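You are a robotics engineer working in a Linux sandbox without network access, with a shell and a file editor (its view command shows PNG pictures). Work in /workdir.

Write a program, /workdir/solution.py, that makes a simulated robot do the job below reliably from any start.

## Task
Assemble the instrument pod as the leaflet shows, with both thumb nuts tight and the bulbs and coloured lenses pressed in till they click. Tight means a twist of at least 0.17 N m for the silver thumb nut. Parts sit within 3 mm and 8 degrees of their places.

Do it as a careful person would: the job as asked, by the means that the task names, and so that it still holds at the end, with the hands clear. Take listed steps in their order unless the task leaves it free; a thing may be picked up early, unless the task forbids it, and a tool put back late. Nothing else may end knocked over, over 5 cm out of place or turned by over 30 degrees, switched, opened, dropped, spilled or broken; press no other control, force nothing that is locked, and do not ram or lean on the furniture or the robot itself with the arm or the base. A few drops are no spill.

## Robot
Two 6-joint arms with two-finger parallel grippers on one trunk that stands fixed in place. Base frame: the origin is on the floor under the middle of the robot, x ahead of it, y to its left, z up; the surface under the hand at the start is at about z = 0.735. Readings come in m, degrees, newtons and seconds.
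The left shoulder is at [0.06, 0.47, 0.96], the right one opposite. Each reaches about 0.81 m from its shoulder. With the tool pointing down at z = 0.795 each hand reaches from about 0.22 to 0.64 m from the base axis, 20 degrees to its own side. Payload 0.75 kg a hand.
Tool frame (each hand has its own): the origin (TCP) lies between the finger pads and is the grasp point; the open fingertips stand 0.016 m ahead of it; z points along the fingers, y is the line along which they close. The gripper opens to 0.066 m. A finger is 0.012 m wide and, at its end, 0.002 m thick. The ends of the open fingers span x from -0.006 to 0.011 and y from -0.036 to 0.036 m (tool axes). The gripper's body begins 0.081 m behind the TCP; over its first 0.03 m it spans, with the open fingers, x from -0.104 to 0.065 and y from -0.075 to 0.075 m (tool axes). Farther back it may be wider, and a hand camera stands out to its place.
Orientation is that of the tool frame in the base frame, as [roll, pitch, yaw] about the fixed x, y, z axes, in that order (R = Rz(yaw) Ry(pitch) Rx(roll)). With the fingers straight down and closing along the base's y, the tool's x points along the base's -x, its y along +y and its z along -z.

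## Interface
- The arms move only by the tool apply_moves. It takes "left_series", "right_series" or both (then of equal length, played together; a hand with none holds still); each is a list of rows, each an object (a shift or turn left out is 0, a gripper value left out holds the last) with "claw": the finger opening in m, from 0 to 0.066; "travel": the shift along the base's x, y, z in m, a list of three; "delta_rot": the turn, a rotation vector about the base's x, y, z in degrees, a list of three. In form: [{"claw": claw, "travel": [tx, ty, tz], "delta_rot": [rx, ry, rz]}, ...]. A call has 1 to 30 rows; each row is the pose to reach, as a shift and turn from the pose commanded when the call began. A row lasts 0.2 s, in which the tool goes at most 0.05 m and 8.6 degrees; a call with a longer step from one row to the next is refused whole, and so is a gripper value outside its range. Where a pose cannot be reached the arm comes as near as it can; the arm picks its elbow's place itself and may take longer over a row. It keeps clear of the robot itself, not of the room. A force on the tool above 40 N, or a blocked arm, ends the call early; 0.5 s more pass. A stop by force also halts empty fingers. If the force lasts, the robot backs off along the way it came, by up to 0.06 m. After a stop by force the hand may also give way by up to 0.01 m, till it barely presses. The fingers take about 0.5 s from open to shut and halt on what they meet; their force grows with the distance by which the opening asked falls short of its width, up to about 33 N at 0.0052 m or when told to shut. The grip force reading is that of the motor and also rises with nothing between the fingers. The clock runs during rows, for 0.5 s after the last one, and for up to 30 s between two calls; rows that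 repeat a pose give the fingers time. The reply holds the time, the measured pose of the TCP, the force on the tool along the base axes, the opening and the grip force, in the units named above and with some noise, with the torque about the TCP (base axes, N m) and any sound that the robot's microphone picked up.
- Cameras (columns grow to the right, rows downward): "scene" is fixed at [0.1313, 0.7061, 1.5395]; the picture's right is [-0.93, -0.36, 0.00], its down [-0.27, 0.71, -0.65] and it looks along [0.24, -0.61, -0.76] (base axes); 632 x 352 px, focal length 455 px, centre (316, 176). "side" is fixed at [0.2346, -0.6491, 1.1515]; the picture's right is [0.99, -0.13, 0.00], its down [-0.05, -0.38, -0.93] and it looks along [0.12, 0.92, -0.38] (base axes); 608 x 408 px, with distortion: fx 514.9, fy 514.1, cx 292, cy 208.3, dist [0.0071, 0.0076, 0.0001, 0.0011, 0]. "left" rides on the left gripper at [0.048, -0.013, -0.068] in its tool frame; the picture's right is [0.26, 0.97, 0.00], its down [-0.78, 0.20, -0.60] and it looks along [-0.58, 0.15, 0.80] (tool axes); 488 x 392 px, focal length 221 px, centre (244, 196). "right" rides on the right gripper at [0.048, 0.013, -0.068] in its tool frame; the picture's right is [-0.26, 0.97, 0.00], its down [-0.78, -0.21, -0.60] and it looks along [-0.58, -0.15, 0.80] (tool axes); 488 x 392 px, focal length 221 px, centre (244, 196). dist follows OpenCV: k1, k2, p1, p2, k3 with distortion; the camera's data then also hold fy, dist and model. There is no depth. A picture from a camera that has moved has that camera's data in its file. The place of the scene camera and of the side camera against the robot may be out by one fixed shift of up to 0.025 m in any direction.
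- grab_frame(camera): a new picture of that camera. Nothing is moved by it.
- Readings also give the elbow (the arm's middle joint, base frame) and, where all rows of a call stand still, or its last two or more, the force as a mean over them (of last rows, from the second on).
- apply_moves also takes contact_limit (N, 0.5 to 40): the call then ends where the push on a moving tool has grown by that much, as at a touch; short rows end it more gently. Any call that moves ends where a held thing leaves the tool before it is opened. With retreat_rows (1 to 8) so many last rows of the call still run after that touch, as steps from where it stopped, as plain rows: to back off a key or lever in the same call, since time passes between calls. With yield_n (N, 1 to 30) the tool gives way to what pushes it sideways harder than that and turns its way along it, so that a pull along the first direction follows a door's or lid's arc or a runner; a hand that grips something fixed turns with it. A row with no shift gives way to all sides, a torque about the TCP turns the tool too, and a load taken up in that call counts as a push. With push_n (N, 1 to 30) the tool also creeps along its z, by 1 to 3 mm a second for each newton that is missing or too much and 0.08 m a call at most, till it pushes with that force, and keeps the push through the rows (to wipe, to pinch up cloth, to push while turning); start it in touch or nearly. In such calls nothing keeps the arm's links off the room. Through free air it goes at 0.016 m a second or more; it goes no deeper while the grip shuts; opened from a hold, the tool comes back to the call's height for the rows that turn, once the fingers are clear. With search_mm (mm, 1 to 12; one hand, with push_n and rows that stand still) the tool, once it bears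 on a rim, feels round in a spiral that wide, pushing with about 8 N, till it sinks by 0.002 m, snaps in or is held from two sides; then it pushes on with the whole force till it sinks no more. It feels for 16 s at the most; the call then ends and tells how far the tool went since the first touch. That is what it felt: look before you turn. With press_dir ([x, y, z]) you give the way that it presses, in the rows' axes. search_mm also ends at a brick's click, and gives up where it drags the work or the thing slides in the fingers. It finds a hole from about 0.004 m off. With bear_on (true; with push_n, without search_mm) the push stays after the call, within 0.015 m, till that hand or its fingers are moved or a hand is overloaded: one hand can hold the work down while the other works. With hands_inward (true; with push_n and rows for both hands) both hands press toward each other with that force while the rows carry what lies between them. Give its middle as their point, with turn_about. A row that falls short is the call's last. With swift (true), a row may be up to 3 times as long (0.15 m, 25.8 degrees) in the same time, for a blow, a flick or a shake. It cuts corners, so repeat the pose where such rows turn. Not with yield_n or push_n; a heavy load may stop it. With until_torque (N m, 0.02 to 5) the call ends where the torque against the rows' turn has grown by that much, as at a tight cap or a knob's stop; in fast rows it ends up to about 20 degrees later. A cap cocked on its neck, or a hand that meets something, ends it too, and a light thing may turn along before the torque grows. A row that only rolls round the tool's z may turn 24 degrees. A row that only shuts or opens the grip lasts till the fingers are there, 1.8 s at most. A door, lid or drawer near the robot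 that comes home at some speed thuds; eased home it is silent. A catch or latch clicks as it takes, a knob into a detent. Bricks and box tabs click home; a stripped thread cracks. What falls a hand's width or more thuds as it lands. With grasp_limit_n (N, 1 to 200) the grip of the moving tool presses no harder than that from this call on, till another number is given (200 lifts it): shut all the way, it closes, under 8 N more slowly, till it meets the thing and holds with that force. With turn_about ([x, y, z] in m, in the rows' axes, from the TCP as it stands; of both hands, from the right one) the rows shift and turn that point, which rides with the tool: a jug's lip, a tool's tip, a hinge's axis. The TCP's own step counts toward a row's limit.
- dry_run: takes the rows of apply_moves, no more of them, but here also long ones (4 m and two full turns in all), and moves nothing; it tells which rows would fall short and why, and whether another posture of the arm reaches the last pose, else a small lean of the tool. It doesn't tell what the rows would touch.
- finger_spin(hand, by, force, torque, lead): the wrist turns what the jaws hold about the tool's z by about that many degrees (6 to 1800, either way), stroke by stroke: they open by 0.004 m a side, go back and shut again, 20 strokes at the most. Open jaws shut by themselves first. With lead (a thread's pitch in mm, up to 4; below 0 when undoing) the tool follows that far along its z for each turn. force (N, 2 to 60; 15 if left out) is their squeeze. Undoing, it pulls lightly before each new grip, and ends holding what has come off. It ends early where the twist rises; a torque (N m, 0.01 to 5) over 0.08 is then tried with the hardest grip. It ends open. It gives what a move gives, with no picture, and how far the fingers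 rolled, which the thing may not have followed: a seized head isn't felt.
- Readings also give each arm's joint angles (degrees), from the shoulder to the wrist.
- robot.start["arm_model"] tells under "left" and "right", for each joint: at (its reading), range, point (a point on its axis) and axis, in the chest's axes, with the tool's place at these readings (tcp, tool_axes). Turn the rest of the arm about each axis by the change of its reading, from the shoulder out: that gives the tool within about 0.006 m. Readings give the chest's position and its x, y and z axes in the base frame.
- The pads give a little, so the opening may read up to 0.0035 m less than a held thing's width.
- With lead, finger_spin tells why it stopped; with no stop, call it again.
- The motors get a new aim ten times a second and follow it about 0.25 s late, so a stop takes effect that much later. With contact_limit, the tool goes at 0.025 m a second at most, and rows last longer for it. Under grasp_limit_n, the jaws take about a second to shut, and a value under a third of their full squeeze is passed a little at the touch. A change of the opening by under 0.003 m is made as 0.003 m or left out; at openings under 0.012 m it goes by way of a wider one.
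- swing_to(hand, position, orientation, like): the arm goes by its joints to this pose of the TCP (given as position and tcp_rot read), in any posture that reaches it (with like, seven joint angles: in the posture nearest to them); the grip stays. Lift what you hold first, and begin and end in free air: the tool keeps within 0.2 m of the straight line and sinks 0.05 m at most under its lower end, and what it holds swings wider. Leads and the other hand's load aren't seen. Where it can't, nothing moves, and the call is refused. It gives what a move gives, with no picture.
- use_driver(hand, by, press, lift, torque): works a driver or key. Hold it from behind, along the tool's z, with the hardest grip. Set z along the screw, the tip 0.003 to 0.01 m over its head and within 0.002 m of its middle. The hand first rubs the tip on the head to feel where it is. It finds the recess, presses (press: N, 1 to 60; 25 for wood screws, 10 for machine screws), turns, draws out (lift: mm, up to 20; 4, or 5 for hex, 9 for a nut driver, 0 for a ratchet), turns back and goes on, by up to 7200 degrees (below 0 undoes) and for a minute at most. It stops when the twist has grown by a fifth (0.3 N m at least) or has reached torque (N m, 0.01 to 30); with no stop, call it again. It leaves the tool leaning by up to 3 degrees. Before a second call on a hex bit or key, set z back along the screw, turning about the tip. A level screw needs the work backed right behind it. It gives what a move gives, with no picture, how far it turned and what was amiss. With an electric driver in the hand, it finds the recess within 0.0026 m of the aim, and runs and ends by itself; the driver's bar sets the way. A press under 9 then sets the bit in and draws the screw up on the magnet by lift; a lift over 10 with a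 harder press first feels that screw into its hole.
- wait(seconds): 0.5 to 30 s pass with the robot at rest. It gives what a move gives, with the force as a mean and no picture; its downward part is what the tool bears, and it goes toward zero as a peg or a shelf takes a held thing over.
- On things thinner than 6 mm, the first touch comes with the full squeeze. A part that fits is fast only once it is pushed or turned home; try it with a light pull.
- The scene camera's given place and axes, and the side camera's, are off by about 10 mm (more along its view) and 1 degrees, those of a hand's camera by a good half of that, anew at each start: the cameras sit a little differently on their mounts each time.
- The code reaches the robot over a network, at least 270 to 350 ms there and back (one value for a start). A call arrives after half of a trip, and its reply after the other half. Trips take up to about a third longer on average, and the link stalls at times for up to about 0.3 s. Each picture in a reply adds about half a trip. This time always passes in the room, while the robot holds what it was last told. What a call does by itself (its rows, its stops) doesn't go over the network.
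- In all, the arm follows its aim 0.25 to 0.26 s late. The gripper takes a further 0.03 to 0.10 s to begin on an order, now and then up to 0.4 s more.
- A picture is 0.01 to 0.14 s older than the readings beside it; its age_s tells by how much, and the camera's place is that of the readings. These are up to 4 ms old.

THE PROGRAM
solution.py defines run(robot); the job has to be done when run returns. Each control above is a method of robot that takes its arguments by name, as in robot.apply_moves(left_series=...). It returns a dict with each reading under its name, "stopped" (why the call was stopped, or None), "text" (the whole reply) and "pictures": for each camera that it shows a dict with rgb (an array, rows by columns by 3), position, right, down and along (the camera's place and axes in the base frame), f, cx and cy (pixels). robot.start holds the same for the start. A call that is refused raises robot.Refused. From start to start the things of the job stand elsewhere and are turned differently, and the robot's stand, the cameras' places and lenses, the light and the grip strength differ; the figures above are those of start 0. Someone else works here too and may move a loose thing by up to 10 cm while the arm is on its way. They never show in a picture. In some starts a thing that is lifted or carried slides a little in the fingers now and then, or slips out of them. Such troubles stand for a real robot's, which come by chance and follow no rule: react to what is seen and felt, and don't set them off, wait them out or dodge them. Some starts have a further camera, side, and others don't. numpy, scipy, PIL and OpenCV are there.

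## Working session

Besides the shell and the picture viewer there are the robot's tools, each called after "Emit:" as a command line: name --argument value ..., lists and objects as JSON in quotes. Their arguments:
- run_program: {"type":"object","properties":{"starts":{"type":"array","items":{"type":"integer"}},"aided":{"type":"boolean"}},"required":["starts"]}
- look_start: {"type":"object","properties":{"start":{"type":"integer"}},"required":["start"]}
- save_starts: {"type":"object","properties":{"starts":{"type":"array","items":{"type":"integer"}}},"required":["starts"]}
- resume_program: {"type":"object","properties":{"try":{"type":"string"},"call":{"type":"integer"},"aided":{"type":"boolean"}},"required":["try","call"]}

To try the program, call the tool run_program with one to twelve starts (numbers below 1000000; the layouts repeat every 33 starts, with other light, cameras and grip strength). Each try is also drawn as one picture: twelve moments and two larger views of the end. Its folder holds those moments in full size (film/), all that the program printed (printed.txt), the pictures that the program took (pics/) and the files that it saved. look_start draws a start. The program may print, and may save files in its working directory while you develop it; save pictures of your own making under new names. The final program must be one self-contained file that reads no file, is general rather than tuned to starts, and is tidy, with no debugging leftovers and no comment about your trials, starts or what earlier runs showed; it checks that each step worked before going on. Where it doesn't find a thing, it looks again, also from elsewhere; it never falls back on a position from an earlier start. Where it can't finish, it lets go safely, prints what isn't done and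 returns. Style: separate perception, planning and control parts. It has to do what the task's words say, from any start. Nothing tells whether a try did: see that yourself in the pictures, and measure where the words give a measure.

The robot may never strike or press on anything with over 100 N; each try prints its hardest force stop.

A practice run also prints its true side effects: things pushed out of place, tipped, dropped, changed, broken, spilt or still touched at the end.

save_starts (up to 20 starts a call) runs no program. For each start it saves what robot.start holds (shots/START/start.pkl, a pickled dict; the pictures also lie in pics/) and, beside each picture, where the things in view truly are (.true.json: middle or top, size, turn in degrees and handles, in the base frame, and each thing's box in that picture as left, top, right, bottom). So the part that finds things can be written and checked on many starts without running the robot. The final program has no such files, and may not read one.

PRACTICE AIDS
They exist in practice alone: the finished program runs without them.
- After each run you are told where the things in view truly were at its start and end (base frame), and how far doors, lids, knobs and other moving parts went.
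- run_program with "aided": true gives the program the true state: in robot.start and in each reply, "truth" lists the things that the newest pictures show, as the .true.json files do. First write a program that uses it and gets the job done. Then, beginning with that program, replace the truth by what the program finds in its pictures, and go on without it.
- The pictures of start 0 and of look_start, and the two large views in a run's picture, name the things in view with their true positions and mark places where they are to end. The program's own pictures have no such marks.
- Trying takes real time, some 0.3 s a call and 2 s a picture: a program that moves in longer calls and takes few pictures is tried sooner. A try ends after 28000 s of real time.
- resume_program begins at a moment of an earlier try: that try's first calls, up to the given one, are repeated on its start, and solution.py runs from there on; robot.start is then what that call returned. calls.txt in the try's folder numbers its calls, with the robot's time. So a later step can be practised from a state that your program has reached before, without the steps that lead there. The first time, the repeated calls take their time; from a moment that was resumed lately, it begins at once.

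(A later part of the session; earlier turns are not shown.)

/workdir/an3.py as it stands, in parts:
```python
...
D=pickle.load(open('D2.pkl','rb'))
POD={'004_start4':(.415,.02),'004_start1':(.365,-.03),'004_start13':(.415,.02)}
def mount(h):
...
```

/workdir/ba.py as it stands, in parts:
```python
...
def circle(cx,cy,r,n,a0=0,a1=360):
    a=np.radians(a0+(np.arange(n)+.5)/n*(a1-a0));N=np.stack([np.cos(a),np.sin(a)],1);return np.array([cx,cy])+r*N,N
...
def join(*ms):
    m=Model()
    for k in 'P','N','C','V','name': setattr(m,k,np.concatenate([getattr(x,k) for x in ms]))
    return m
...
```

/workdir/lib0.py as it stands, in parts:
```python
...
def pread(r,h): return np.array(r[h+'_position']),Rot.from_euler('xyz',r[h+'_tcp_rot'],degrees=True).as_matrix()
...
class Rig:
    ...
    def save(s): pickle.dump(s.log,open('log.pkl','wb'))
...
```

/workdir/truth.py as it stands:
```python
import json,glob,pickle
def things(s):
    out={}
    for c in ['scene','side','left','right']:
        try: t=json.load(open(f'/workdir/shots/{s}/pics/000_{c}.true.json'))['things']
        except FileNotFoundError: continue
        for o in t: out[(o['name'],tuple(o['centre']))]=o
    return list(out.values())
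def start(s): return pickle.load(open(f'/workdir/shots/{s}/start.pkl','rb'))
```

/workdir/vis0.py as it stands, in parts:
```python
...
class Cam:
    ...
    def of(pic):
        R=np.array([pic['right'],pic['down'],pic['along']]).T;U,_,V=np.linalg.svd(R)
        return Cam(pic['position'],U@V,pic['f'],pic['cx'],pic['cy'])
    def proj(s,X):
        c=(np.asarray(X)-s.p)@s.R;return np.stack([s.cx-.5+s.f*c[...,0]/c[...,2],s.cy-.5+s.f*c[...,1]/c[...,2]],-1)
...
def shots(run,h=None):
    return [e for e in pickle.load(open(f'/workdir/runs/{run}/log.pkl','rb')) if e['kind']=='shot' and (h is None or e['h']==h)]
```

View /workdir/v/a.png

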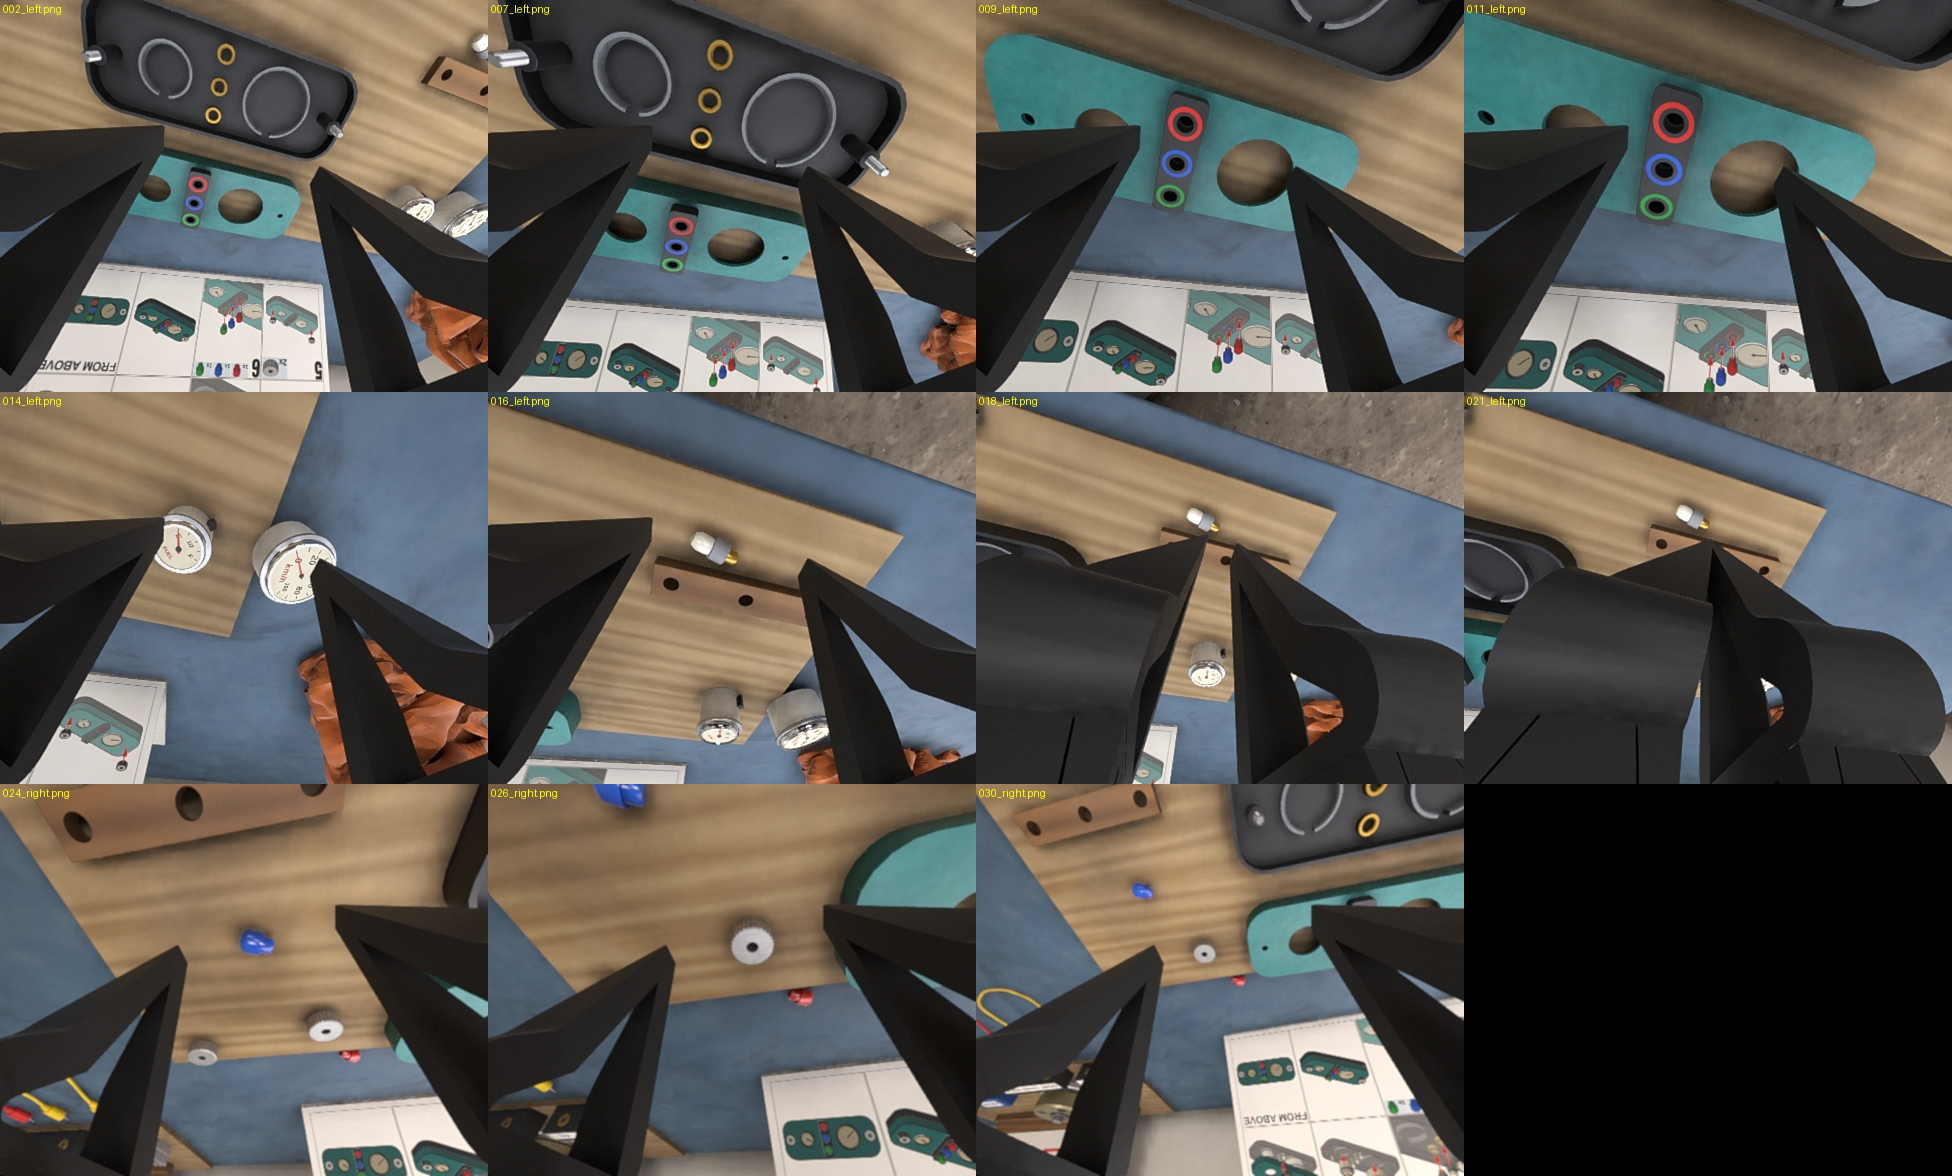

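```bash
cd /workdir; cat > t1.py <<'E'
from truth import *
import numpy as np
S=np.array([[.06,.47],[.06,-.47]])
def d(c): 
    x=np.linalg.norm(S-np.array(c[:2]),axis=1);return '%2d/%2d'%tuple(np.round(x*100))
for s in range(33):
    T=things(s);g=lambda n:[t for t in T if n in t['name']]
    p=g('pod back')
    print('%2d'%s,'pod',np.round(p[0]['centre'][:2],2) if p else None,*[n[:3]+' '+' '.join(d(t['centre']) for t in g(n)) for n in('pod back','fascia','speed','fuel','nut','bulb','lens')],sep=' |')
E
python3 t1.py; ls shots/0/pics; python3 -c "
from truth import *
s=start(0);print(s.keys())"
```

```text
 0 |pod |[0.39 0.12] |pod 48/68 |fas 57/74 |spe 40/100 |fue 41/93 |nut 68/62 77/57 |bul 37/68 29/83 46/59 |len 63/42 66/54 70/68
 1 |pod |[ 0.36 -0.03] |pod 59/54 |fas 65/61 |spe 29/82 |fue 51/80 |nut 83/55 87/50 |bul 44/55 34/66 48/57 |len 69/36 86/32 80/49
 2 |pod |[ 0.46 -0.03] |pod 64/60 |fas 72/68 |spe 63/83 |fue 50/86 |nut 87/60 91/52 |bul 52/59 41/71 64/52 |len 77/41 69/43 90/63
 3 |pod |[ 0.42 -0.08] |pod 65/53 |fas 78/60 |spe 37/82 |fue 50/69 |nut 79/37 101/51 |bul 34/76 63/44 49/60 |len 68/40 84/35 78/43
 4 |pod |[0.42 0.02] |pod 57/61 |fas 65/68 |spe 51/82 |fue 61/87 |nut 79/56 84/51 |bul 36/66 42/71 32/81 |len 66/41 83/34 70/43
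 5 |pod |[0.48 0.18] |pod 51/77 |fas 60/84 |spe 42/98 |fue 54/97 |nut 65/70 78/65 |bul 36/80 31/91 49/65 |len 55/60 53/54 65/64
 6 |pod |[ 0.36 -0.02] |pod 57/54 |fas 64/62 |spe 35/80 |fue 52/82 |nut 75/45 88/50 |bul 46/56 51/51 30/72 |len 89/35 77/27 71/46
 7 |pod |[0.37 0.11] |pod 48/65 |fas 56/72 |spe 37/90 |fue 37/97 |nut 63/56 74/62 |bul 21/89 39/67 44/58 |len 70/47 72/37 64/74
 8 |pod |[0.36 0.12] |pod 46/66 |fas 55/73 |spe 39/98 |fue 30/90 |nut 60/79 74/57 |bul 30/78 35/72 23/89 |len 61/45 44/56 59/54
 9 |pod |[ 0.42 -0.08] |pod 65/53 |fas 72/61 |spe 47/76 |fue 60/75 |nut 82/43 91/52 |bul 54/51 49/58 37/75 |len 78/31 93/44 84/49
10 |pod |[0.42 0.09] |pod 52/67 |fas 60/74 |spe 45/97 |fue 51/86 |nut 75/67 78/58 |bul 39/71 44/63 39/65 |len 69/41 57/52 64/56
11 |pod |[0.41 0.14] |pod 48/71 |fas 57/77 |spe 37/100 |fue 36/90 |nut 62/59 77/62 |bul 30/97 26/83 37/74 |len 54/53 66/52 57/56
12 |pod |[0.36 0.02] |pod 54/57 |fas 61/65 |spe 27/87 |fue 51/83 |nut 71/46 79/52 |bul 25/80 39/65 44/57 |len 82/41 66/42 73/55
13 |pod |[0.42 0.02] |pod 57/61 |fas 63/68 |spe 46/82 |fue 58/91 |nut 73/70 91/50 |bul 39/67 28/85 49/55 |len 56/51 63/43 78/67
14 |pod |[ 0.48 -0.05] |pod 67/59 |fas 75/68 |spe 41/86 |fue 65/78 |nut 80/53 98/57 |bul 58/59 47/67 46/63 |len 57/52 65/47 77/47
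15 |pod |[ 0.42 -0.06] |pod 64/55 |fas 71/63 |spe 63/80 |fue 48/79 |nut 79/50 100/48 |bul 36/73 51/60 51/52 |len 57/49 86/46 85/56
16 |pod |[0.42 0.02] |pod 58/60 |fas 66/68 |spe 44/86 |fue 57/87 |nut 68/46 87/56 |bul 29/88 31/81 37/71 |len 87/44 82/37 73/49
17 |pod |[0.41 0.13] |pod 49/69 |fas 65/73 |spe 40/100 |fue 51/95 |nut 66/58 79/52 |bul 32/79 26/92 52/57 |len 69/43 47/62 64/62
18 |pod |[0.36 0.07] |pod 50/62 |fas 58/69 |spe 34/91 |fue 43/91 |nut 65/53 78/47 |bul 40/65 32/72 44/55 |len 73/43 75/30 70/65
19 |pod |[ 0.41 -0.03] |pod 61/56 |fas 68/64 |spe 51/71 |fue 47/82 |nut 83/55 89/49 |bul 39/68 54/54 44/64 |len 88/41 75/33 76/52
20 |pod |[0.44 0.03] |pod 58/63 |fas 66/70 |spe 41/86 |fue 46/77 |nut 78/63 88/60 |bul 45/67 41/72 51/57 |len 88/46 78/49 78/58
21 |pod |[ 0.4  -0.09] |pod 65/51 |fas 69/64 |spe 58/78 |fue 43/80 |nut 87/52 96/46 |bul 53/54 57/50 41/67 |len 90/32 67/42 90/58
22 |pod |[0.42 0.02] |pod 57/61 |fas 65/68 |spe 37/88 |fue 46/79 |nut 74/57 83/59 |bul 27/84 33/79 43/64 |len 85/40 72/38 72/48
23 |pod |[0.41 0.03] |pod 56/61 |fas 65/68 |spe 33/89 |fue 40/80 |nut 76/58 88/48 |bul 48/53 42/69 56/51 |len 69/38 74/44 71/51
24 |pod |[0.31 0.09] |pod 46/61 |fas 53/67 |spe 39/81 |fue 43/93 |nut 72/55 77/49 |bul 36/62 33/66 18/88 |len 76/30 61/40 65/55
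25 |pod |[0.37 0.16] |pod 44/71 |fas 53/77 |spe 27/99 |fue 39/91 |nut 61/65 76/56 |bul 29/79 21/86 35/73 |len 43/56 68/38 67/67
26 |pod |[0.41 0.04] |pod 55/62 |fas 63/69 |spe 41/91 |fue 47/76 |nut 73/72 83/49 |bul 32/78 45/65 48/61 |len 76/45 60/44 70/49
27 |pod |[ 0.36 -0.02] |pod 58/54 |fas 64/62 |spe 47/83 |fue 53/74 |nut 76/53 88/44 |bul 33/69 39/62 37/65 |len 46/57 53/52 71/45
28 |pod |[ 0.32 -0.03] |pod 56/51 |fas 62/58 |spe 40/67 |fue 50/79 |nut 75/38 90/46 |bul 26/74 52/46 43/57 |len 46/55 79/27 75/42
29 |pod |[0.36 0.07] |pod 50/62 |fas 58/69 |spe 44/94 |fue 53/84 |nut 73/63 77/48 |bul 30/74 43/60 49/51 |len 64/43 70/37 71/67
30 |pod |[0.42 0.06] |pod 54/64 |fas 61/76 |spe 31/95 |fue 48/92 |nut 68/51 81/50 |bul 39/70 40/67 26/86 |len 80/31 45/58 75/70
31 |pod |[0.42 0.02] |pod 57/61 |fas 71/63 |spe 47/86 |fue 34/87 |nut 70/52 88/50 |bul 41/69 26/84 39/67 |len 86/44 64/48 56/72
32 |pod |[0.42 0.02] |pod 57/61 |fas 68/69 |spe 46/88 |fue 58/89 |nut 74/53 91/63 |bul 29/85 30/79 37/71 |len 68/42 73/34 70/49
000_left.json
000_left.png
000_left.true.json
000_right.json
000_right.png
000_right.true.json
000_scene.json
000_scene.png
000_scene.true.json
000_side.json
000_side.png
000_side.true.json
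dict_keys(['stopped', 'text', 't', 'left_position', 'left_tcp_rot', 'left_ft_force', 'left_ft_torque', 'left_gripper_width', 'left_grip_force', 'left_joint angles', 'left_elbow', 'right_position', 'right_tcp_rot', 'right_ft_force', 'right_ft_torque', 'right_gripper_width', 'right_grip_force', 'right_joint angles', 'right_elbow', 'chest position', 'chest axes', 'pictures', 'arm_model'])
```

```bash
cd /workdir; python3 - <<'E'
from vis0 import *
from truth import *
tiles=[]
for s in range(40):
    st=start(s)
    for c in('side','scene'):
        if c not in st['pictures']: continue
        pic=st['pictures'][c];cam=Cam.of(pic)
        for h in('left','right'):
            p,R=pread(st,h);c0=p-R[:,2]*.08;u=cam.proj(c0);d=np.linalg.norm(cam.p-c0)
            r=cam.f*.15/d;H,W=pic['rgb'].shape[:2]
            v=(c0-cam.p)/d
            if r*.7<u[0]<W-r*.7 and r*.7<u[1]<H-r*.7 and (c0-cam.p)@cam.R[:,2]>0: tiles.append((abs(v[2])+d*.5,s,c,h,u,r))
tiles.sort(key=lambda t:t[0]);out=[]
for _,s,c,h,u,r in tiles[:8]:
    st=start(s);pic=st['pictures'][c];cam=Cam.of(pic);p,R=pread(st,h)
    k=240/r;M=np.array([[k,0,240-k*u[0]],[0,k,240-k*u[1]]]);o=cv2.warpAffine((255*(pic['rgb']/255)**.6).astype(np.uint8),M,(480,480),flags=cv2.INTER_CUBIC)
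    for x in(-.104,0,.065):
        for z in(-.081,-.111,0):
            w=cam.proj(p+R@[x,0,z]);cv2.circle(o,tuple((M@np.r_[w,1]).astype(int)),3,(255,0,0) if x<0 else (0,255,0),-1)
    cv2.putText(o,f'{s} {c} {h}',(5,20),0,.6,(255,255,0));out.append(o)
Image.fromarray(np.vstack([np.hstack(out[:4]),np.hstack(out[4:8])])).save('v/a.png')
E
```

```text
(no output)
```

View /workdir/v/a.png

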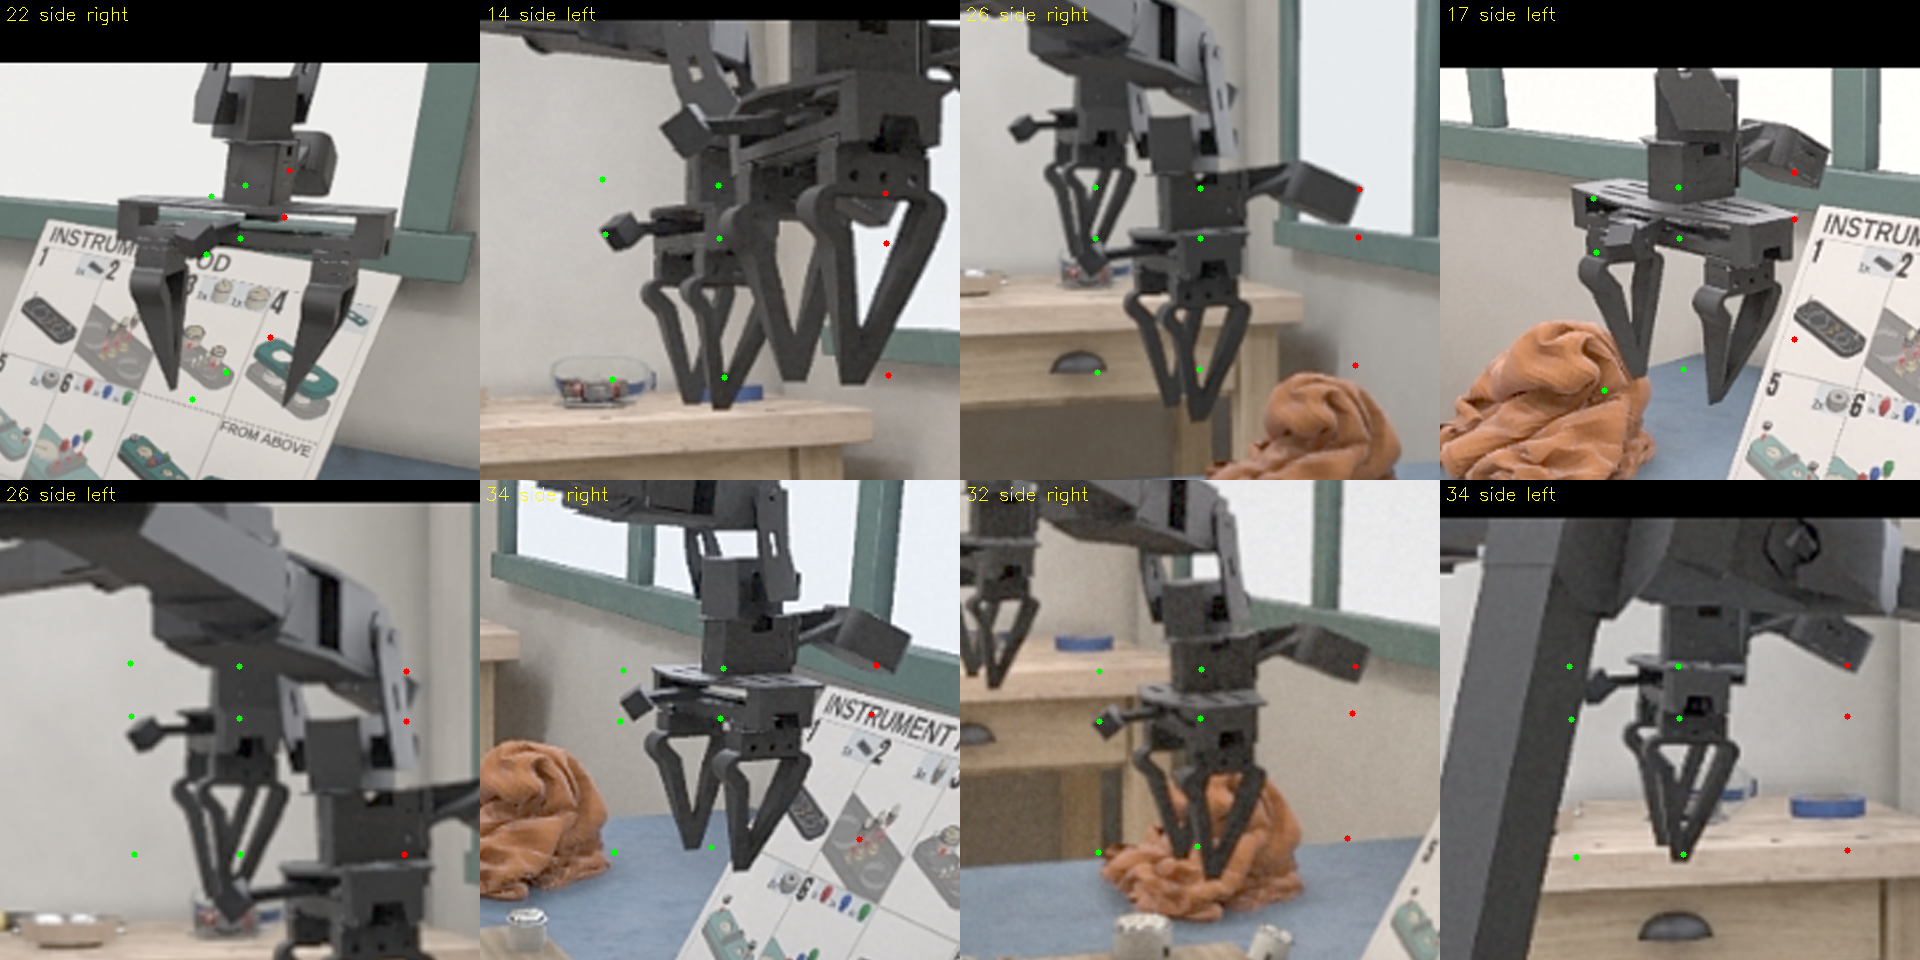

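```bash
cd /workdir
python3 - <<'E'
from vis0 import *
rows=[]
for run,h in(('004_start4','left'),('004_start1','right')):
    E=[e for e in shots(run,h) if e['tag']]
    print([e['r'][h+'_gripper_width'] for e in E])
    t=[]
    for e in [E[0],E[3],E[5],E[6]]:
        im=(255*(e['pic']['rgb']/255)**.6).astype(np.uint8)[100:260,140:350]
        t.append(cv2.resize(im,None,fx=2.3,fy=2.3,interpolation=cv2.INTER_CUBIC))
    rows.append(np.hstack(t))
Image.fromarray(np.vstack(rows)).save('v/a.png')
E
```

```text
[0.0659, 0.05, 0.0401, 0.03, 0.0199, 0.012, 0.0]
[0.066, 0.0499, 0.04, 0.03, 0.0199, 0.012, 0.0]
```

View /workdir/v/a.png

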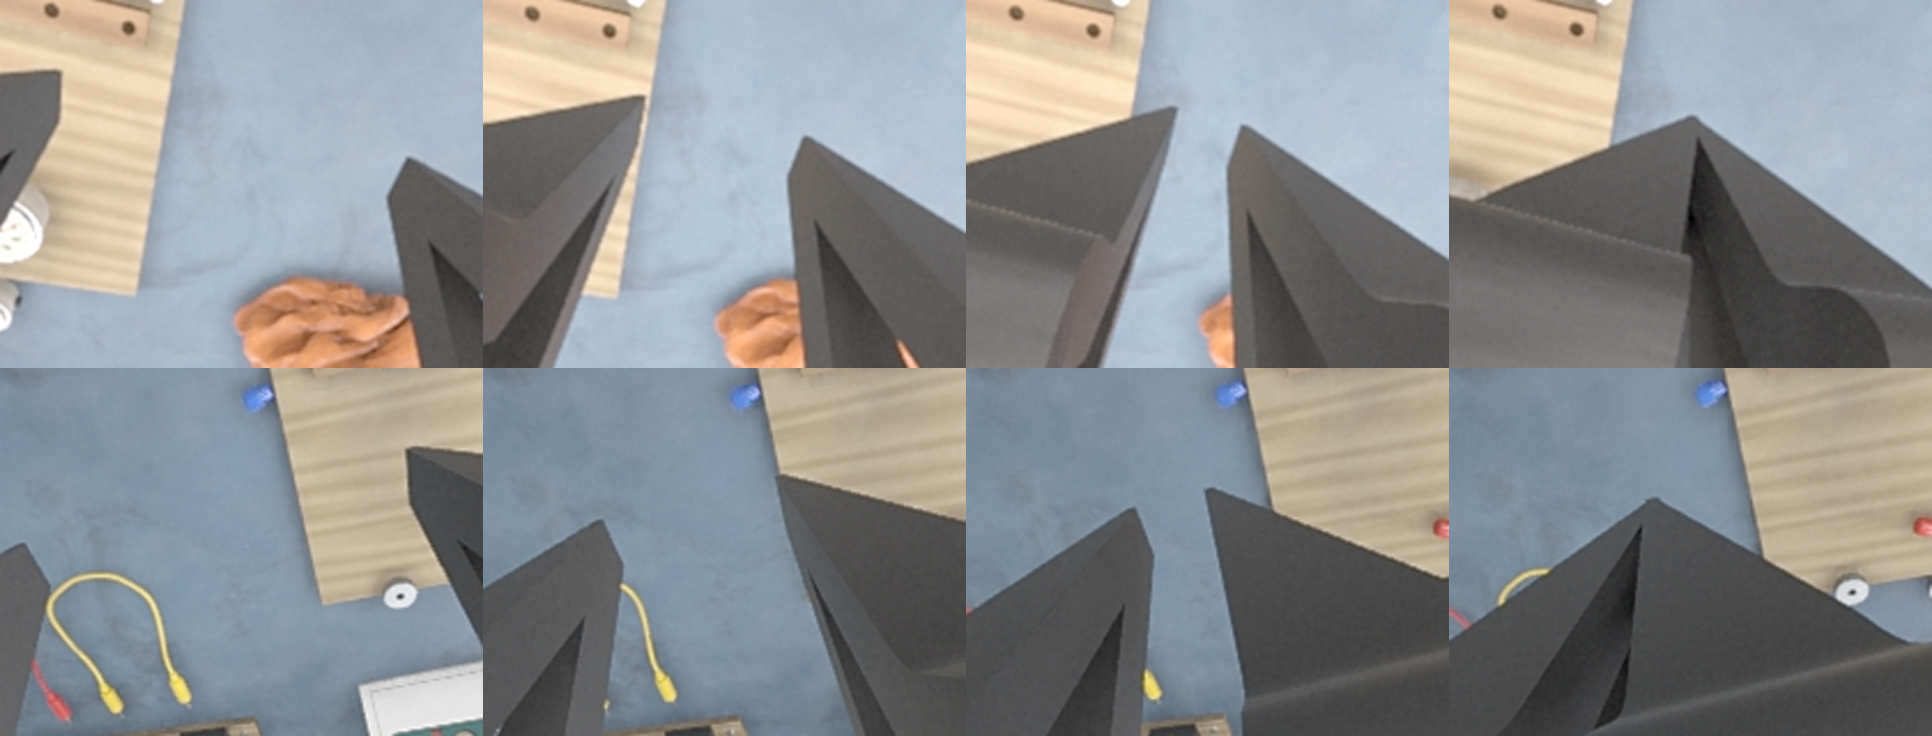

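```bash
mkdir -p /workdir/src; cd /workdir; cat > src/a_geometry.py <<'E'
import itertools
from dataclasses import dataclass, field

import cv2
import numpy as np
from scipy.ndimage import gaussian_filter1d
from scipy.spatial.transform import Rotation

MM = 1e-3
DEG = np.pi / 180
X, Y, Z = np.eye(3)


class Failed(Exception):
    """A step did not work and cannot be carried on as it stands."""


# ======================================================================================
# Geometry. A pose is a 4 x 4 matrix; most functions also take stacks of them.
# ======================================================================================

def turn(axis, angle):
    """Pose that turns about coordinate axis 0, 1 or 2."""
    angle = np.asarray(angle, float)
    i, j = (axis + 1) % 3, (axis + 2) % 3
    T = np.tile(np.eye(4), angle.shape + (1, 1))
    T[..., i, i] = T[..., j, j] = np.cos(angle)
    T[..., j, i] = np.sin(angle)
    T[..., i, j] = -np.sin(angle)
    return T


def shift(p):
    p = np.asarray(p, float)
    T = np.tile(np.eye(4), p.shape[:-1] + (1, 1))
    T[..., :3, 3] = p
    return T


def twist(x, centre=(0, 0, 0)):
    """Pose that turns by the rotation vector x[3:] about a centre and shifts by x[:3]."""
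    T = np.eye(4)
    T[:3, :3] = Rotation.from_rotvec(x[3:]).as_matrix()
    T[:3, 3] = x[:3] + np.asarray(centre) - T[:3, :3] @ centre
    return T


def untwist(T, centre=(0, 0, 0)):
    """Inverse of twist."""
    return np.r_[carry(T, centre) - centre, Rotation.from_matrix(T[:3, :3]).as_rotvec()]


def gap(A, B):
    """Shift and rotation vector that lead from pose A to pose B."""
    return untwist(B @ inv(A), A[:3, 3])


def blend(A, B, t):
    return twist(gap(A, B) * t, A[:3, 3]) @ A


def inv(T):
    out = np.array(T, float)
    out[..., :3, :3] = np.swapaxes(T[..., :3, :3], -1, -2)
    out[..., :3, 3] = -(out[..., :3, :3] @ T[..., :3, 3:])[..., 0]
    return out


def carry(T, points):
    return np.asarray(points, float) @ T[:3, :3].T + T[:3, 3]


def unit(v):
    return v / np.maximum(np.linalg.norm(v, axis=-1, keepdims=True), 1e-12)


def wrap(angle):
    return (angle + np.pi) % (2 * np.pi) - np.pi


def yaw_of(T):
    return np.arctan2(T[1, 0], T[0, 0])


def level(p, yaw):
    return shift(p) @ turn(2, yaw)


def tool_pose(p, yaw, tilt):
    """Fingers down at p; a positive tilt leans them toward the heading yaw, camera underneath."""
    return shift(p) @ turn(2, yaw) @ turn(1, np.pi - np.asarray(tilt))


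# ======================================================================================
# Arm model
# ======================================================================================

SIDE = {"left": 1, "right": -1}
UPPER_ARM = np.array([0.05955, 0, 0.3])
FOREARM = 0.3
WRIST_TO_TCP = 0.1997
JOINT_AXES = (2, 1, 1, 2, 1, 2)
JOINT_LIMITS = np.array([[-175, 175], [-104, 70], [2, 178], [-175, 175], [-105, 126], [-175, 175]]) * DEG
READ_INDEX = [0, 1, 3, 4, 5, 6]
READ_SIGN = {"left": np.array([-1, 1, 1, -1, 1, -1]), "right": np.ones(6)}
MAX_OPENING = 0.066


def shoulder(hand):
    return np.array([0.06, 0.47 * SIDE[hand], 0.96])


def joint_frames(hand, q):
    """The frames of the six joints and of the tool."""
    links = (shoulder(hand), 0 * Z, UPPER_ARM, FOREARM * Z, 0 * Z, 0 * Z)
    T, frames = np.eye(4), []
    for j in range(6):
        T = T @ shift(links[j]) @ turn(JOINT_AXES[j], q[..., j])
        frames.append(T)
    return frames + [T @ shift(WRIST_TO_TCP * Z)]


def forward(hand, q):
    return joint_frames(hand, q)[-1]


def jacobian(hand, q, point=None):
    """Motion of a point on the tool (the TCP by default) and turn of the tool for each joint."""
    frames = joint_frames(hand, q)
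    point = frames[-1][:3, 3] if point is None else point
    axes = np.array([F[:3, a] for F, a in zip(frames, JOINT_AXES)])
    origins = np.array([F[:3, 3] for F in frames[:6]])
    return np.hstack([np.cross(axes, point - origins), axes]).T


def inverse(hand, T, bend=1):
    """Joint angles with the elbow up and the wrist bent to the given side; NaN if out of reach."""
    w = T[..., :3, 3] - WRIST_TO_TCP * T[..., :3, 2] - shoulder(hand)
    upper, crank = np.linalg.norm(UPPER_ARM), np.arctan2(UPPER_ARM[0], UPPER_ARM[2])
    c = ((w ** 2).sum(-1) - upper ** 2 - FOREARM ** 2) / (2 * upper * FOREARM)
    elbow = np.arccos(np.where(abs(c) <= 1, c, np.nan))
    q0 = np.arctan2(w[..., 1], w[..., 0])
    q1 = (np.arctan2(np.hypot(w[..., 0], w[..., 1]), w[..., 2])
          - np.arctan2(FOREARM * np.sin(elbow), upper + FOREARM * c) - crank)
    q2 = elbow + crank
    M = inv(turn(2, q0) @ turn(1, q1 + q2)) @ T
    q3 = np.arctan2(bend * M[..., 1, 2], bend * M[..., 0, 2])
    q4 = bend * np.arccos(np.clip(M[..., 2, 2], -1, 1))
    q5 = np.arctan2(bend * M[..., 2, 1], -bend * M[..., 2, 0])
    return np.stack([q0, q1, q2, q3, q4, q5], -1)


def weight_levers(hand, q):
    """Levers (m) of the arm's weight about the joints: at the elbow, the wrist and the TCP."""
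    frames = joint_frames(hand, q)

    def lever(j, k):
        arm = frames[k][..., :3, 3] - frames[j][..., :3, 3]
        return -(np.cross(arm, Z) * frames[j][..., :3, JOINT_AXES[j]]).sum(-1)

    return np.stack([lever(1, 2), lever(1, 3), lever(2, 3), lever(3, 6), lever(4, 6)], -1)


def read_pose(reply, hand):
    T = shift(reply[hand + "_position"])
    T[:3, :3] = Rotation.from_euler("xyz", reply[hand + "_tcp_rot"], degrees=True).as_matrix()
    return T


def read_joints(reply, hand):
    """The rounded joint readings, sharpened with the finer readings of the TCP and the elbow."""
    q = np.array(reply[hand + "_joint angles"])[READ_INDEX] * READ_SIGN[hand] * DEG
    frames = joint_frames(hand, q)
    elbow = frames[2][:3, 3]
    A = np.vstack([jacobian(hand, q), jacobian(hand, q, elbow)[:3] * [1, 1, 0, 0, 0, 0], np.eye(6)])
    b = np.r_[gap(frames[-1], read_pose(reply, hand)), reply[hand + "_elbow"] - elbow, np.zeros(6)]
    noise = np.repeat([5e-5, 6e-4, 7e-5, 6e-4], [3, 3, 3, 6])
    return q + np.linalg.lstsq(A / noise[:, None], b / noise, rcond=None)[0]
E
cat > fing.py <<'E'
exec(open('src/a_geometry.py').read())
import pickle,vis0,ba
from scipy.optimize import least_squares
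np.set_printoptions(precision=2,suppress=True,linewidth=170)
D=pickle.load(open('D2.pkl','rb'))
POD={'004_start4':(.415,.02),'004_start1':(.365,-.03),'004_start13':(.415,.02)}
def mount(h):
    s=SIDE[h];r=unit(np.array([.256*s,.9667,0]));a=np.array([-.577,.153*s,.8022]);a=unit(a-r*(a@r))
    T=shift([.0474,-.0126*s,-.0677]);T[:3,:3]=np.array([r,np.cross(a,r),a]).T;return T
def camT(c): T=shift(c.p);T[:3,:3]=c.R;return T
M={}
for run in POD:
  for h in SIDE:
    G=[d for d in D if d['run']==run and d['h']==h and d['rms']<.45];o=np.r_[POD[run],.745]
    Q=np.array([read_joints(d['r'],h) for d in G]);L=weight_levers(h,Q);C=[shift(o)@camT(d['cam']) for d in G]
    def res(x):
        dq=np.r_[x[6:11],0]+np.c_[0*L[:,0],L[:,1:]*x[11:15],0*L[:,0]]
        T=shift(x[15:18]*MM)@forward(h,Q+dq*DEG)@twist(x[:6]*np.repeat([MM,DEG],3),mount(h)[:3,3])@mount(h)@shift(.12*Z)
        return np.r_[np.ravel([gap(a,b@shift(.12*Z))*np.repeat([1e3,3/DEG],3) for a,b in zip(T,C)]),x*.01]
    S=least_squares(res,np.zeros(18));x=S.x;print(run,h,(S.fun[:-18].reshape(-1,6)/[1,1,1,3,3,3]).std(0),x)
    M[run,h]=twist(x[:6]*np.repeat([MM,DEG],3),mount(h)[:3,3])@mount(h)
pickle.dump(M,open('M.pkl','wb'))
E
python3 fing.py
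```

```text
004_start4 left [0.35 0.29 0.44 0.06 0.07 0.06] [ 0.03  1.7  -4.01  0.09  0.26  0.59 -0.54  0.62 -0.76  1.35  2.58 -0.57  1.51  0.37  0.17  8.92 -0.21  1.84]
004_start4 right [0.19 0.2  0.3  0.06 0.06 0.06] [  0.53  -7.76  -7.28   0.14   0.02  -4.6    1.03   0.29   0.13  -3.49  -2.95   0.27  -1.42   0.31   0.06 -10.52   2.65   0.17]
004_start1 left [0.29 0.23 0.4  0.05 0.06 0.04] [ 0.55 -1.6   3.24 -0.05 -0.13  2.64  0.44 -0.02 -0.93 -2.12  1.7  -0.06  1.58 -0.43  2.4   4.91  2.52 -1.5 ]
004_start1 right [0.27 0.32 0.37 0.05 0.07 0.06] [-3.58  4.57  6.79  0.16 -0.02  1.64  0.86  0.36 -0.06 -3.14  0.55  0.02  0.3  -0.    1.57  1.66  2.47  0.21]
004_start13 left [0.18 0.17 0.1  0.05 0.06 0.05] [  2.12   3.25 -11.11   0.32   0.18   1.09   0.53  -0.62   0.77  -2.08   0.34   0.44  -1.02  -1.74  -1.05   3.79   2.26  -1.51]
004_start13 right [0.31 0.38 0.61 0.1  0.11 0.1 ] [  2.12   0.64 -11.41  -0.4   -0.48  -0.69  -0.55  -0.02   0.     2.18  -0.38   0.47  -3.8    0.25   0.21  -4.97  -2.62  -0.89]
```

```bash
cd /workdir; cat > src/b_edges.py <<'E'


# ======================================================================================
# Perception: cameras and edge measurement
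# ======================================================================================

LIGHT = np.array([0.3, 0.5, 0.2])
WARM = np.array([1.0, 0.0, -1.0])
RED = np.array([1.0, -0.5, -0.5])
GREEN = np.array([-0.6, 1.1, -0.5])
BLUE = np.array([-0.5, -0.5, 1.0])


@dataclass
class View:
    """A picture with the pose of its camera and a mask of what the hand hides."""
    rgb: np.ndarray
    focal: float
    centre: np.ndarray
    pose: np.ndarray
    hidden: np.ndarray = None

    @property
    def eye(self):
        return self.pose[:3, 3]

    def local(self, points):
        return (np.asarray(points) - self.eye) @ self.pose[:3, :3]

    def project(self, points):
        c = self.local(points)
        return self.centre + self.focal * c[..., :2] / np.maximum(c[..., 2:], 1e-3)

    def rays(self, pixels):
        c = (np.asarray(pixels, float) - self.centre) / self.focal
        return np.concatenate([c, np.ones_like(c[..., :1])], -1) @ self.pose[:3, :3].T

    def on_plane(self, pixels, z):
        d = self.rays(pixels)
        return self.eye + d * (z - self.eye[2]) / np.minimum(d[..., 2:], -1e-3)

    def sees(self, points, margin=3):
        uv = self.project(points)
        size = np.array(self.rgb.shape[1::-1])
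        inside = np.all((uv > margin) & (uv < size - 1 - margin), -1) & (self.local(points)[..., 2] > 0.01)
        if self.hidden is None:
            return inside
        u, v = np.moveaxis(np.clip(uv, 0, size - 1).astype(int), -1, 0)
        return inside & ~self.hidden[v, u]

    def colours(self, pixels):
        pixels = pixels.astype(np.float32)
        return cv2.remap(self.rgb, pixels[..., 0], pixels[..., 1], cv2.INTER_CUBIC,
                         borderMode=cv2.BORDER_REPLICATE)


@dataclass
class Edges:
    """Samples along the edges of a thing. Crossing an edge along its normal, the colour mix falls.

    facing is +1 or -1 for samples that count only where the normal points to or away from the camera.
    """
    points: np.ndarray
    tangents: np.ndarray
    normals: np.ndarray
    mix: np.ndarray
    facing: np.ndarray

    def moved(self, T):
        R = T[:3, :3].T
        return Edges(carry(T, self.points), self.tangents @ R, self.normals @ R, self.mix, self.facing)

    def only(self, keep):
        return Edges(*(a[keep] for a in vars(self).values()))

    def __add__(self, other):
        return Edges(*(np.concatenate(p) for p in zip(vars(self).values(), vars(other).values())))


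def joined(parts):
    return sum(parts[1:], parts[0])


def flat_edges(outline, z, mix, facing=0):
    """Edges of a level outline (mm) at height z (mm); the colour mix is higher inside it."""
    points, normals = (np.c_[a, np.zeros(len(a))] for a in outline)
    n = len(points)
    return Edges((points + z * Z) * MM, np.cross(Z, normals), normals, np.tile(mix, (n, 1)), np.full(n, facing))


def line_edges(a, b, normal, mix, n):
    """Edges along a straight line from a to b (mm)."""
    a, b = np.array(a, float), np.array(b, float)
    points = a + (b - a) * (np.arange(n)[:, None] + 0.5) / n
    return Edges(points * MM, *(np.tile(v, (n, 1)) for v in (unit(b - a), normal, mix)), np.zeros(n))


def circle(x, y, radius, n, start=0, end=360):
    a = (start + (np.arange(n) + 0.5) / n * (end - start)) * DEG
    normals = np.c_[np.cos(a), np.sin(a)]
    return (x, y) + radius * normals, normals


def rounded_box(x, y, half_x, half_y, corner, step):
    """Outline of a rectangle with round corners, sampled about every step."""
    pieces = []
    for sign in (1, -1):
        for axis, (across, along) in enumerate(((half_x, half_y), (half_y, half_x))):
            n = max(1, round(2 * (along - corner) / step))
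            t = ((np.arange(n) + 0.5) / n * 2 - 1) * (along - corner)
            normal = sign * np.eye(2)[axis]
            pieces.append((across * normal + t[:, None] * np.eye(2)[1 - axis], np.tile(normal, (n, 1))))
    for k, (sx, sy) in enumerate(((1, 1), (-1, 1), (-1, -1), (1, -1))):
        pieces.append(circle(sx * (half_x - corner), sy * (half_y - corner), corner,
                             int(1.6 * corner / step), 90 * k, 90 * k + 90))
    return np.vstack([p for p, _ in pieces]) + (x, y), np.vstack([n for _, n in pieces])


@dataclass
class Matches:
    """Edge samples matched in a picture: how far off each is (px), and how a shift would change that."""
    index: np.ndarray
    points: np.ndarray
    offset: np.ndarray
    slope: np.ndarray
    weight: np.ndarray
    expected: int

    def rows(self, centre):
        """Change of each sample's place across its edge for a twist about the centre."""
        return np.hstack([self.slope, np.cross(self.points - centre, self.slope)])

    def good(self, within=0.8):
        return int((abs(self.offset) < within).sum())

    def share(self, within=0.8):
        return self.good(within) / max(self.expected, 1)


def match_edges(view, edges, reach, least=2.5):
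    """Looks for each edge sample within reach (px) of where it is expected."""
    front = ((view.eye - edges.points) * edges.normals).sum(1)
    index = np.flatnonzero(view.sees(edges.points) & (edges.facing * front >= 0))
    if not len(index):
        return Matches(index, np.zeros((0, 3)), np.zeros(0), np.zeros((0, 3)), np.zeros(0), 0)
    e = edges.only(index)
    uv = view.project(e.points)
    across = unit(view.project(e.points + 1e-4 * e.tangents) - uv)[:, ::-1] * (1, -1)
    across *= np.sign(((view.project(e.points + 1e-4 * e.normals) - uv) * across).sum(1))[:, None]
    s = np.arange(-reach - 2, reach + 2.01, 0.5)
    profile = (view.colours(uv[:, None] + across[:, None] * s[:, None]) * e.mix[:, None]).sum(2)
    fall = -2 * gaussian_filter1d(profile, 2 * max(0.6, reach / 5), axis=1, order=1)
    peak = (fall >= np.roll(fall, 1, 1)) & (fall > np.roll(fall, -1, 1)) & (abs(s) < reach + 1)
    score = fall * peak * np.exp(-0.5 * (s / (0.8 * reach)) ** 2)
    k, n = np.clip(score.argmax(1), 1, len(s) - 2), np.arange(len(uv))
    before, top, after = fall[n, k - 1], fall[n, k], fall[n, k + 1]
    offset = s[k] + 0.25 * (before - after) / np.minimum(before - 2 * top + after, -1e-6)
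    keep = (score[n, k] > 0) & (top > least)
    depth = view.local(e.points)[:, 2:]
    slope = np.c_[across * view.focal, -((uv - view.centre) * across).sum(1)] / depth @ view.pose[:3, :3].T
    return Matches(index[keep], e.points[keep], offset[keep], slope[keep],
                   np.minimum(top[keep] / 10, 1), len(index))


def robust_step(A, offset, weight, scale, prior, pull):
    """Weighted least squares that discounts outliers; prior is an information matrix pulling to pull."""
    step = np.zeros(A.shape[1])
    for width in (2 * scale, scale, scale):
        w = weight / (1 + ((offset - A @ step) / width) ** 2) / EDGE_NOISE ** 2
        information = A.T @ (A * w[:, None])
        step = np.linalg.solve(information + prior, A.T @ (w * offset) + prior @ pull)
    return step, information


EDGE_NOISE = 0.7
E
cat > fing2.py <<'E'
exec(open('src/a_geometry.py').read());exec(open('src/b_edges.py').read())
import pickle,vis0
from PIL import Image
from scipy.optimize import least_squares
np.set_printoptions(precision=2,suppress=True,linewidth=170)
M=pickle.load(open('M.pkl','rb'))
P0=dict(xa=6,ya=1,xa2=21,ya2=12,xb=6,xb2=-6,yb=0,zb=16,xc=-6,yc=0,xc2=-21,yc2=1)
def fingers(S,w):
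    E=[]
    for s in(1,-1):
        f=lambda x,y,z:(x,s*(w/MM/2+y),z)
        A=np.array(f(S['xa'],S['ya'],16.)),np.array(f(S['xa2'],S['ya2'],-24.))
        C=np.array(f(S['xc'],S['yc'],16.)),np.array(f(S['xc2'],S['yc2'],-24.))
        E+=[line_edges(A[0]+(A[1]-A[0])*.04,A[1],X,-LIGHT,20),line_edges(f(4.5,S['yb'],S['zb']),f(-4.5,S['yb'],S['zb']),Z,-LIGHT,8),line_edges(C[0]+(C[1]-C[0])*.04,C[1],-X,-LIGHT,14)]
    return E
def model(S,w,h):
    E=fingers(S,w);keep=[]
    for k,e in enumerate(E):
        near=(k<3)==(h=='right')
        if k%3==0 or (w>(.039 if near else .019)): keep.append(e)
    return joined(keep)
obs={k:[(e['r'][k[1]+'_gripper_width'],e['pic']) for e in vis0.shots(*k) if e['tag'] and e['r'][k[1]+'_gripper_width']>.01] for k in M}
S=dict(P0);keys=['xa','ya','xa2','ya2','yb','zb','xc','yc','xc2','yc2'];x=np.zeros(len(keys)+6*len(M));U=np.repeat([MM,DEG],3)
def un(x):
    S=dict(P0);S.update({k:P0[k]+v for k,v in zip(keys,x)})
    return S,{k:twist(x[len(keys)+6*i:][:6]*U)@M[k] for i,k in enumerate(M)}
def view(p,T): return View(p['rgb'].astype(np.float32),p['f'],np.array([p['cx']-.5,p['cy']-.5]),T)
for reach in(16,12,8,5,3,2,2):
    S,T=un(x);meas=[]
    for k in M:
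        for w,p in obs[k]:
            v=view(p,T[k]);e=model(S,w,k[1]);m=match_edges(v,e,reach);meas.append((k,w,m,v.local(m.points),m.slope@v.pose[:3,:3]))
    def res(x):
        S,T=un(x);r=[]
        for k,w,m,c,g in meas:
            c2=carry(inv(T[k]),model(S,w,k[1]).points[m.index]);r.append(((c2-c)*g).sum(1)*c[:,2]/c2[:,2]-m.offset)
        return np.r_[np.concatenate(r),x[:len(keys)]*.05,(x[len(keys):].reshape(-1,6)*[1,1,1,5,5,.01]).ravel()]
    R=least_squares(res,x,loss='soft_l1',f_scale=reach/5,max_nfev=8);x=R.x;print(reach,np.median(abs(R.fun)),len(R.fun))
S,T=un(x);print({k:round(v,2) for k,v in S.items()});print(x[len(keys):].reshape(-1,6))
pickle.dump(T,open('M2.pkl','wb'))
t=[]
for k in list(M)[:2]:
    for w,p in obs[k][::3]:
        o=cv2.resize((255*(p['rgb']/255)**.6).astype(np.uint8),None,fx=2,fy=2);v=view(p,T[k])
        for u in v.project(model(S,w,k[1]).points): cv2.circle(o,tuple(np.round(u*2+.5).astype(int)),1,(255,0,255),-1)
        t.append(o[180:])
Image.fromarray(np.vstack([np.hstack(t[:2]),np.hstack(t[2:])])).save('v/a.png')
E
python3 fing2.py
```

```text
16 0.3467431813770627 2518
12 0.18945313459229518 2525
8 0.13031267651721634 2522
5 0.11030782405817849 2525
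3 0.09852309871339494 2515
2 0.09562891632957776 2504
2 0.09569994090803036 2504
{'xa': np.float64(8.37), 'ya': np.float64(1.76), 'xa2': np.float64(16.54), 'ya2': np.float64(19.18), 'xb': 6, 'xb2': -6, 'yb': np.float64(0.04), 'zb': np.float64(15.59), 'xc': np.float64(-1.21), 'yc': np.float64(-0.06), 'xc2': np.float64(-15.51), 'yc2': np.float64(3.89)}
[[ 0.03  0.14  0.05 -0.09 -0.   -0.67]
 [ 0.08 -0.13  0.16  0.06 -0.05  4.6 ]
 [-0.02  0.07 -0.05 -0.03  0.08 -2.26]
 [ 0.   -0.12 -0.24 -0.04 -0.01 -1.46]
 [-0.13  0.13  0.94 -0.01  0.06 -1.07]
 [ 0.02 -0.23 -0.48  0.1   0.01  0.25]]
```

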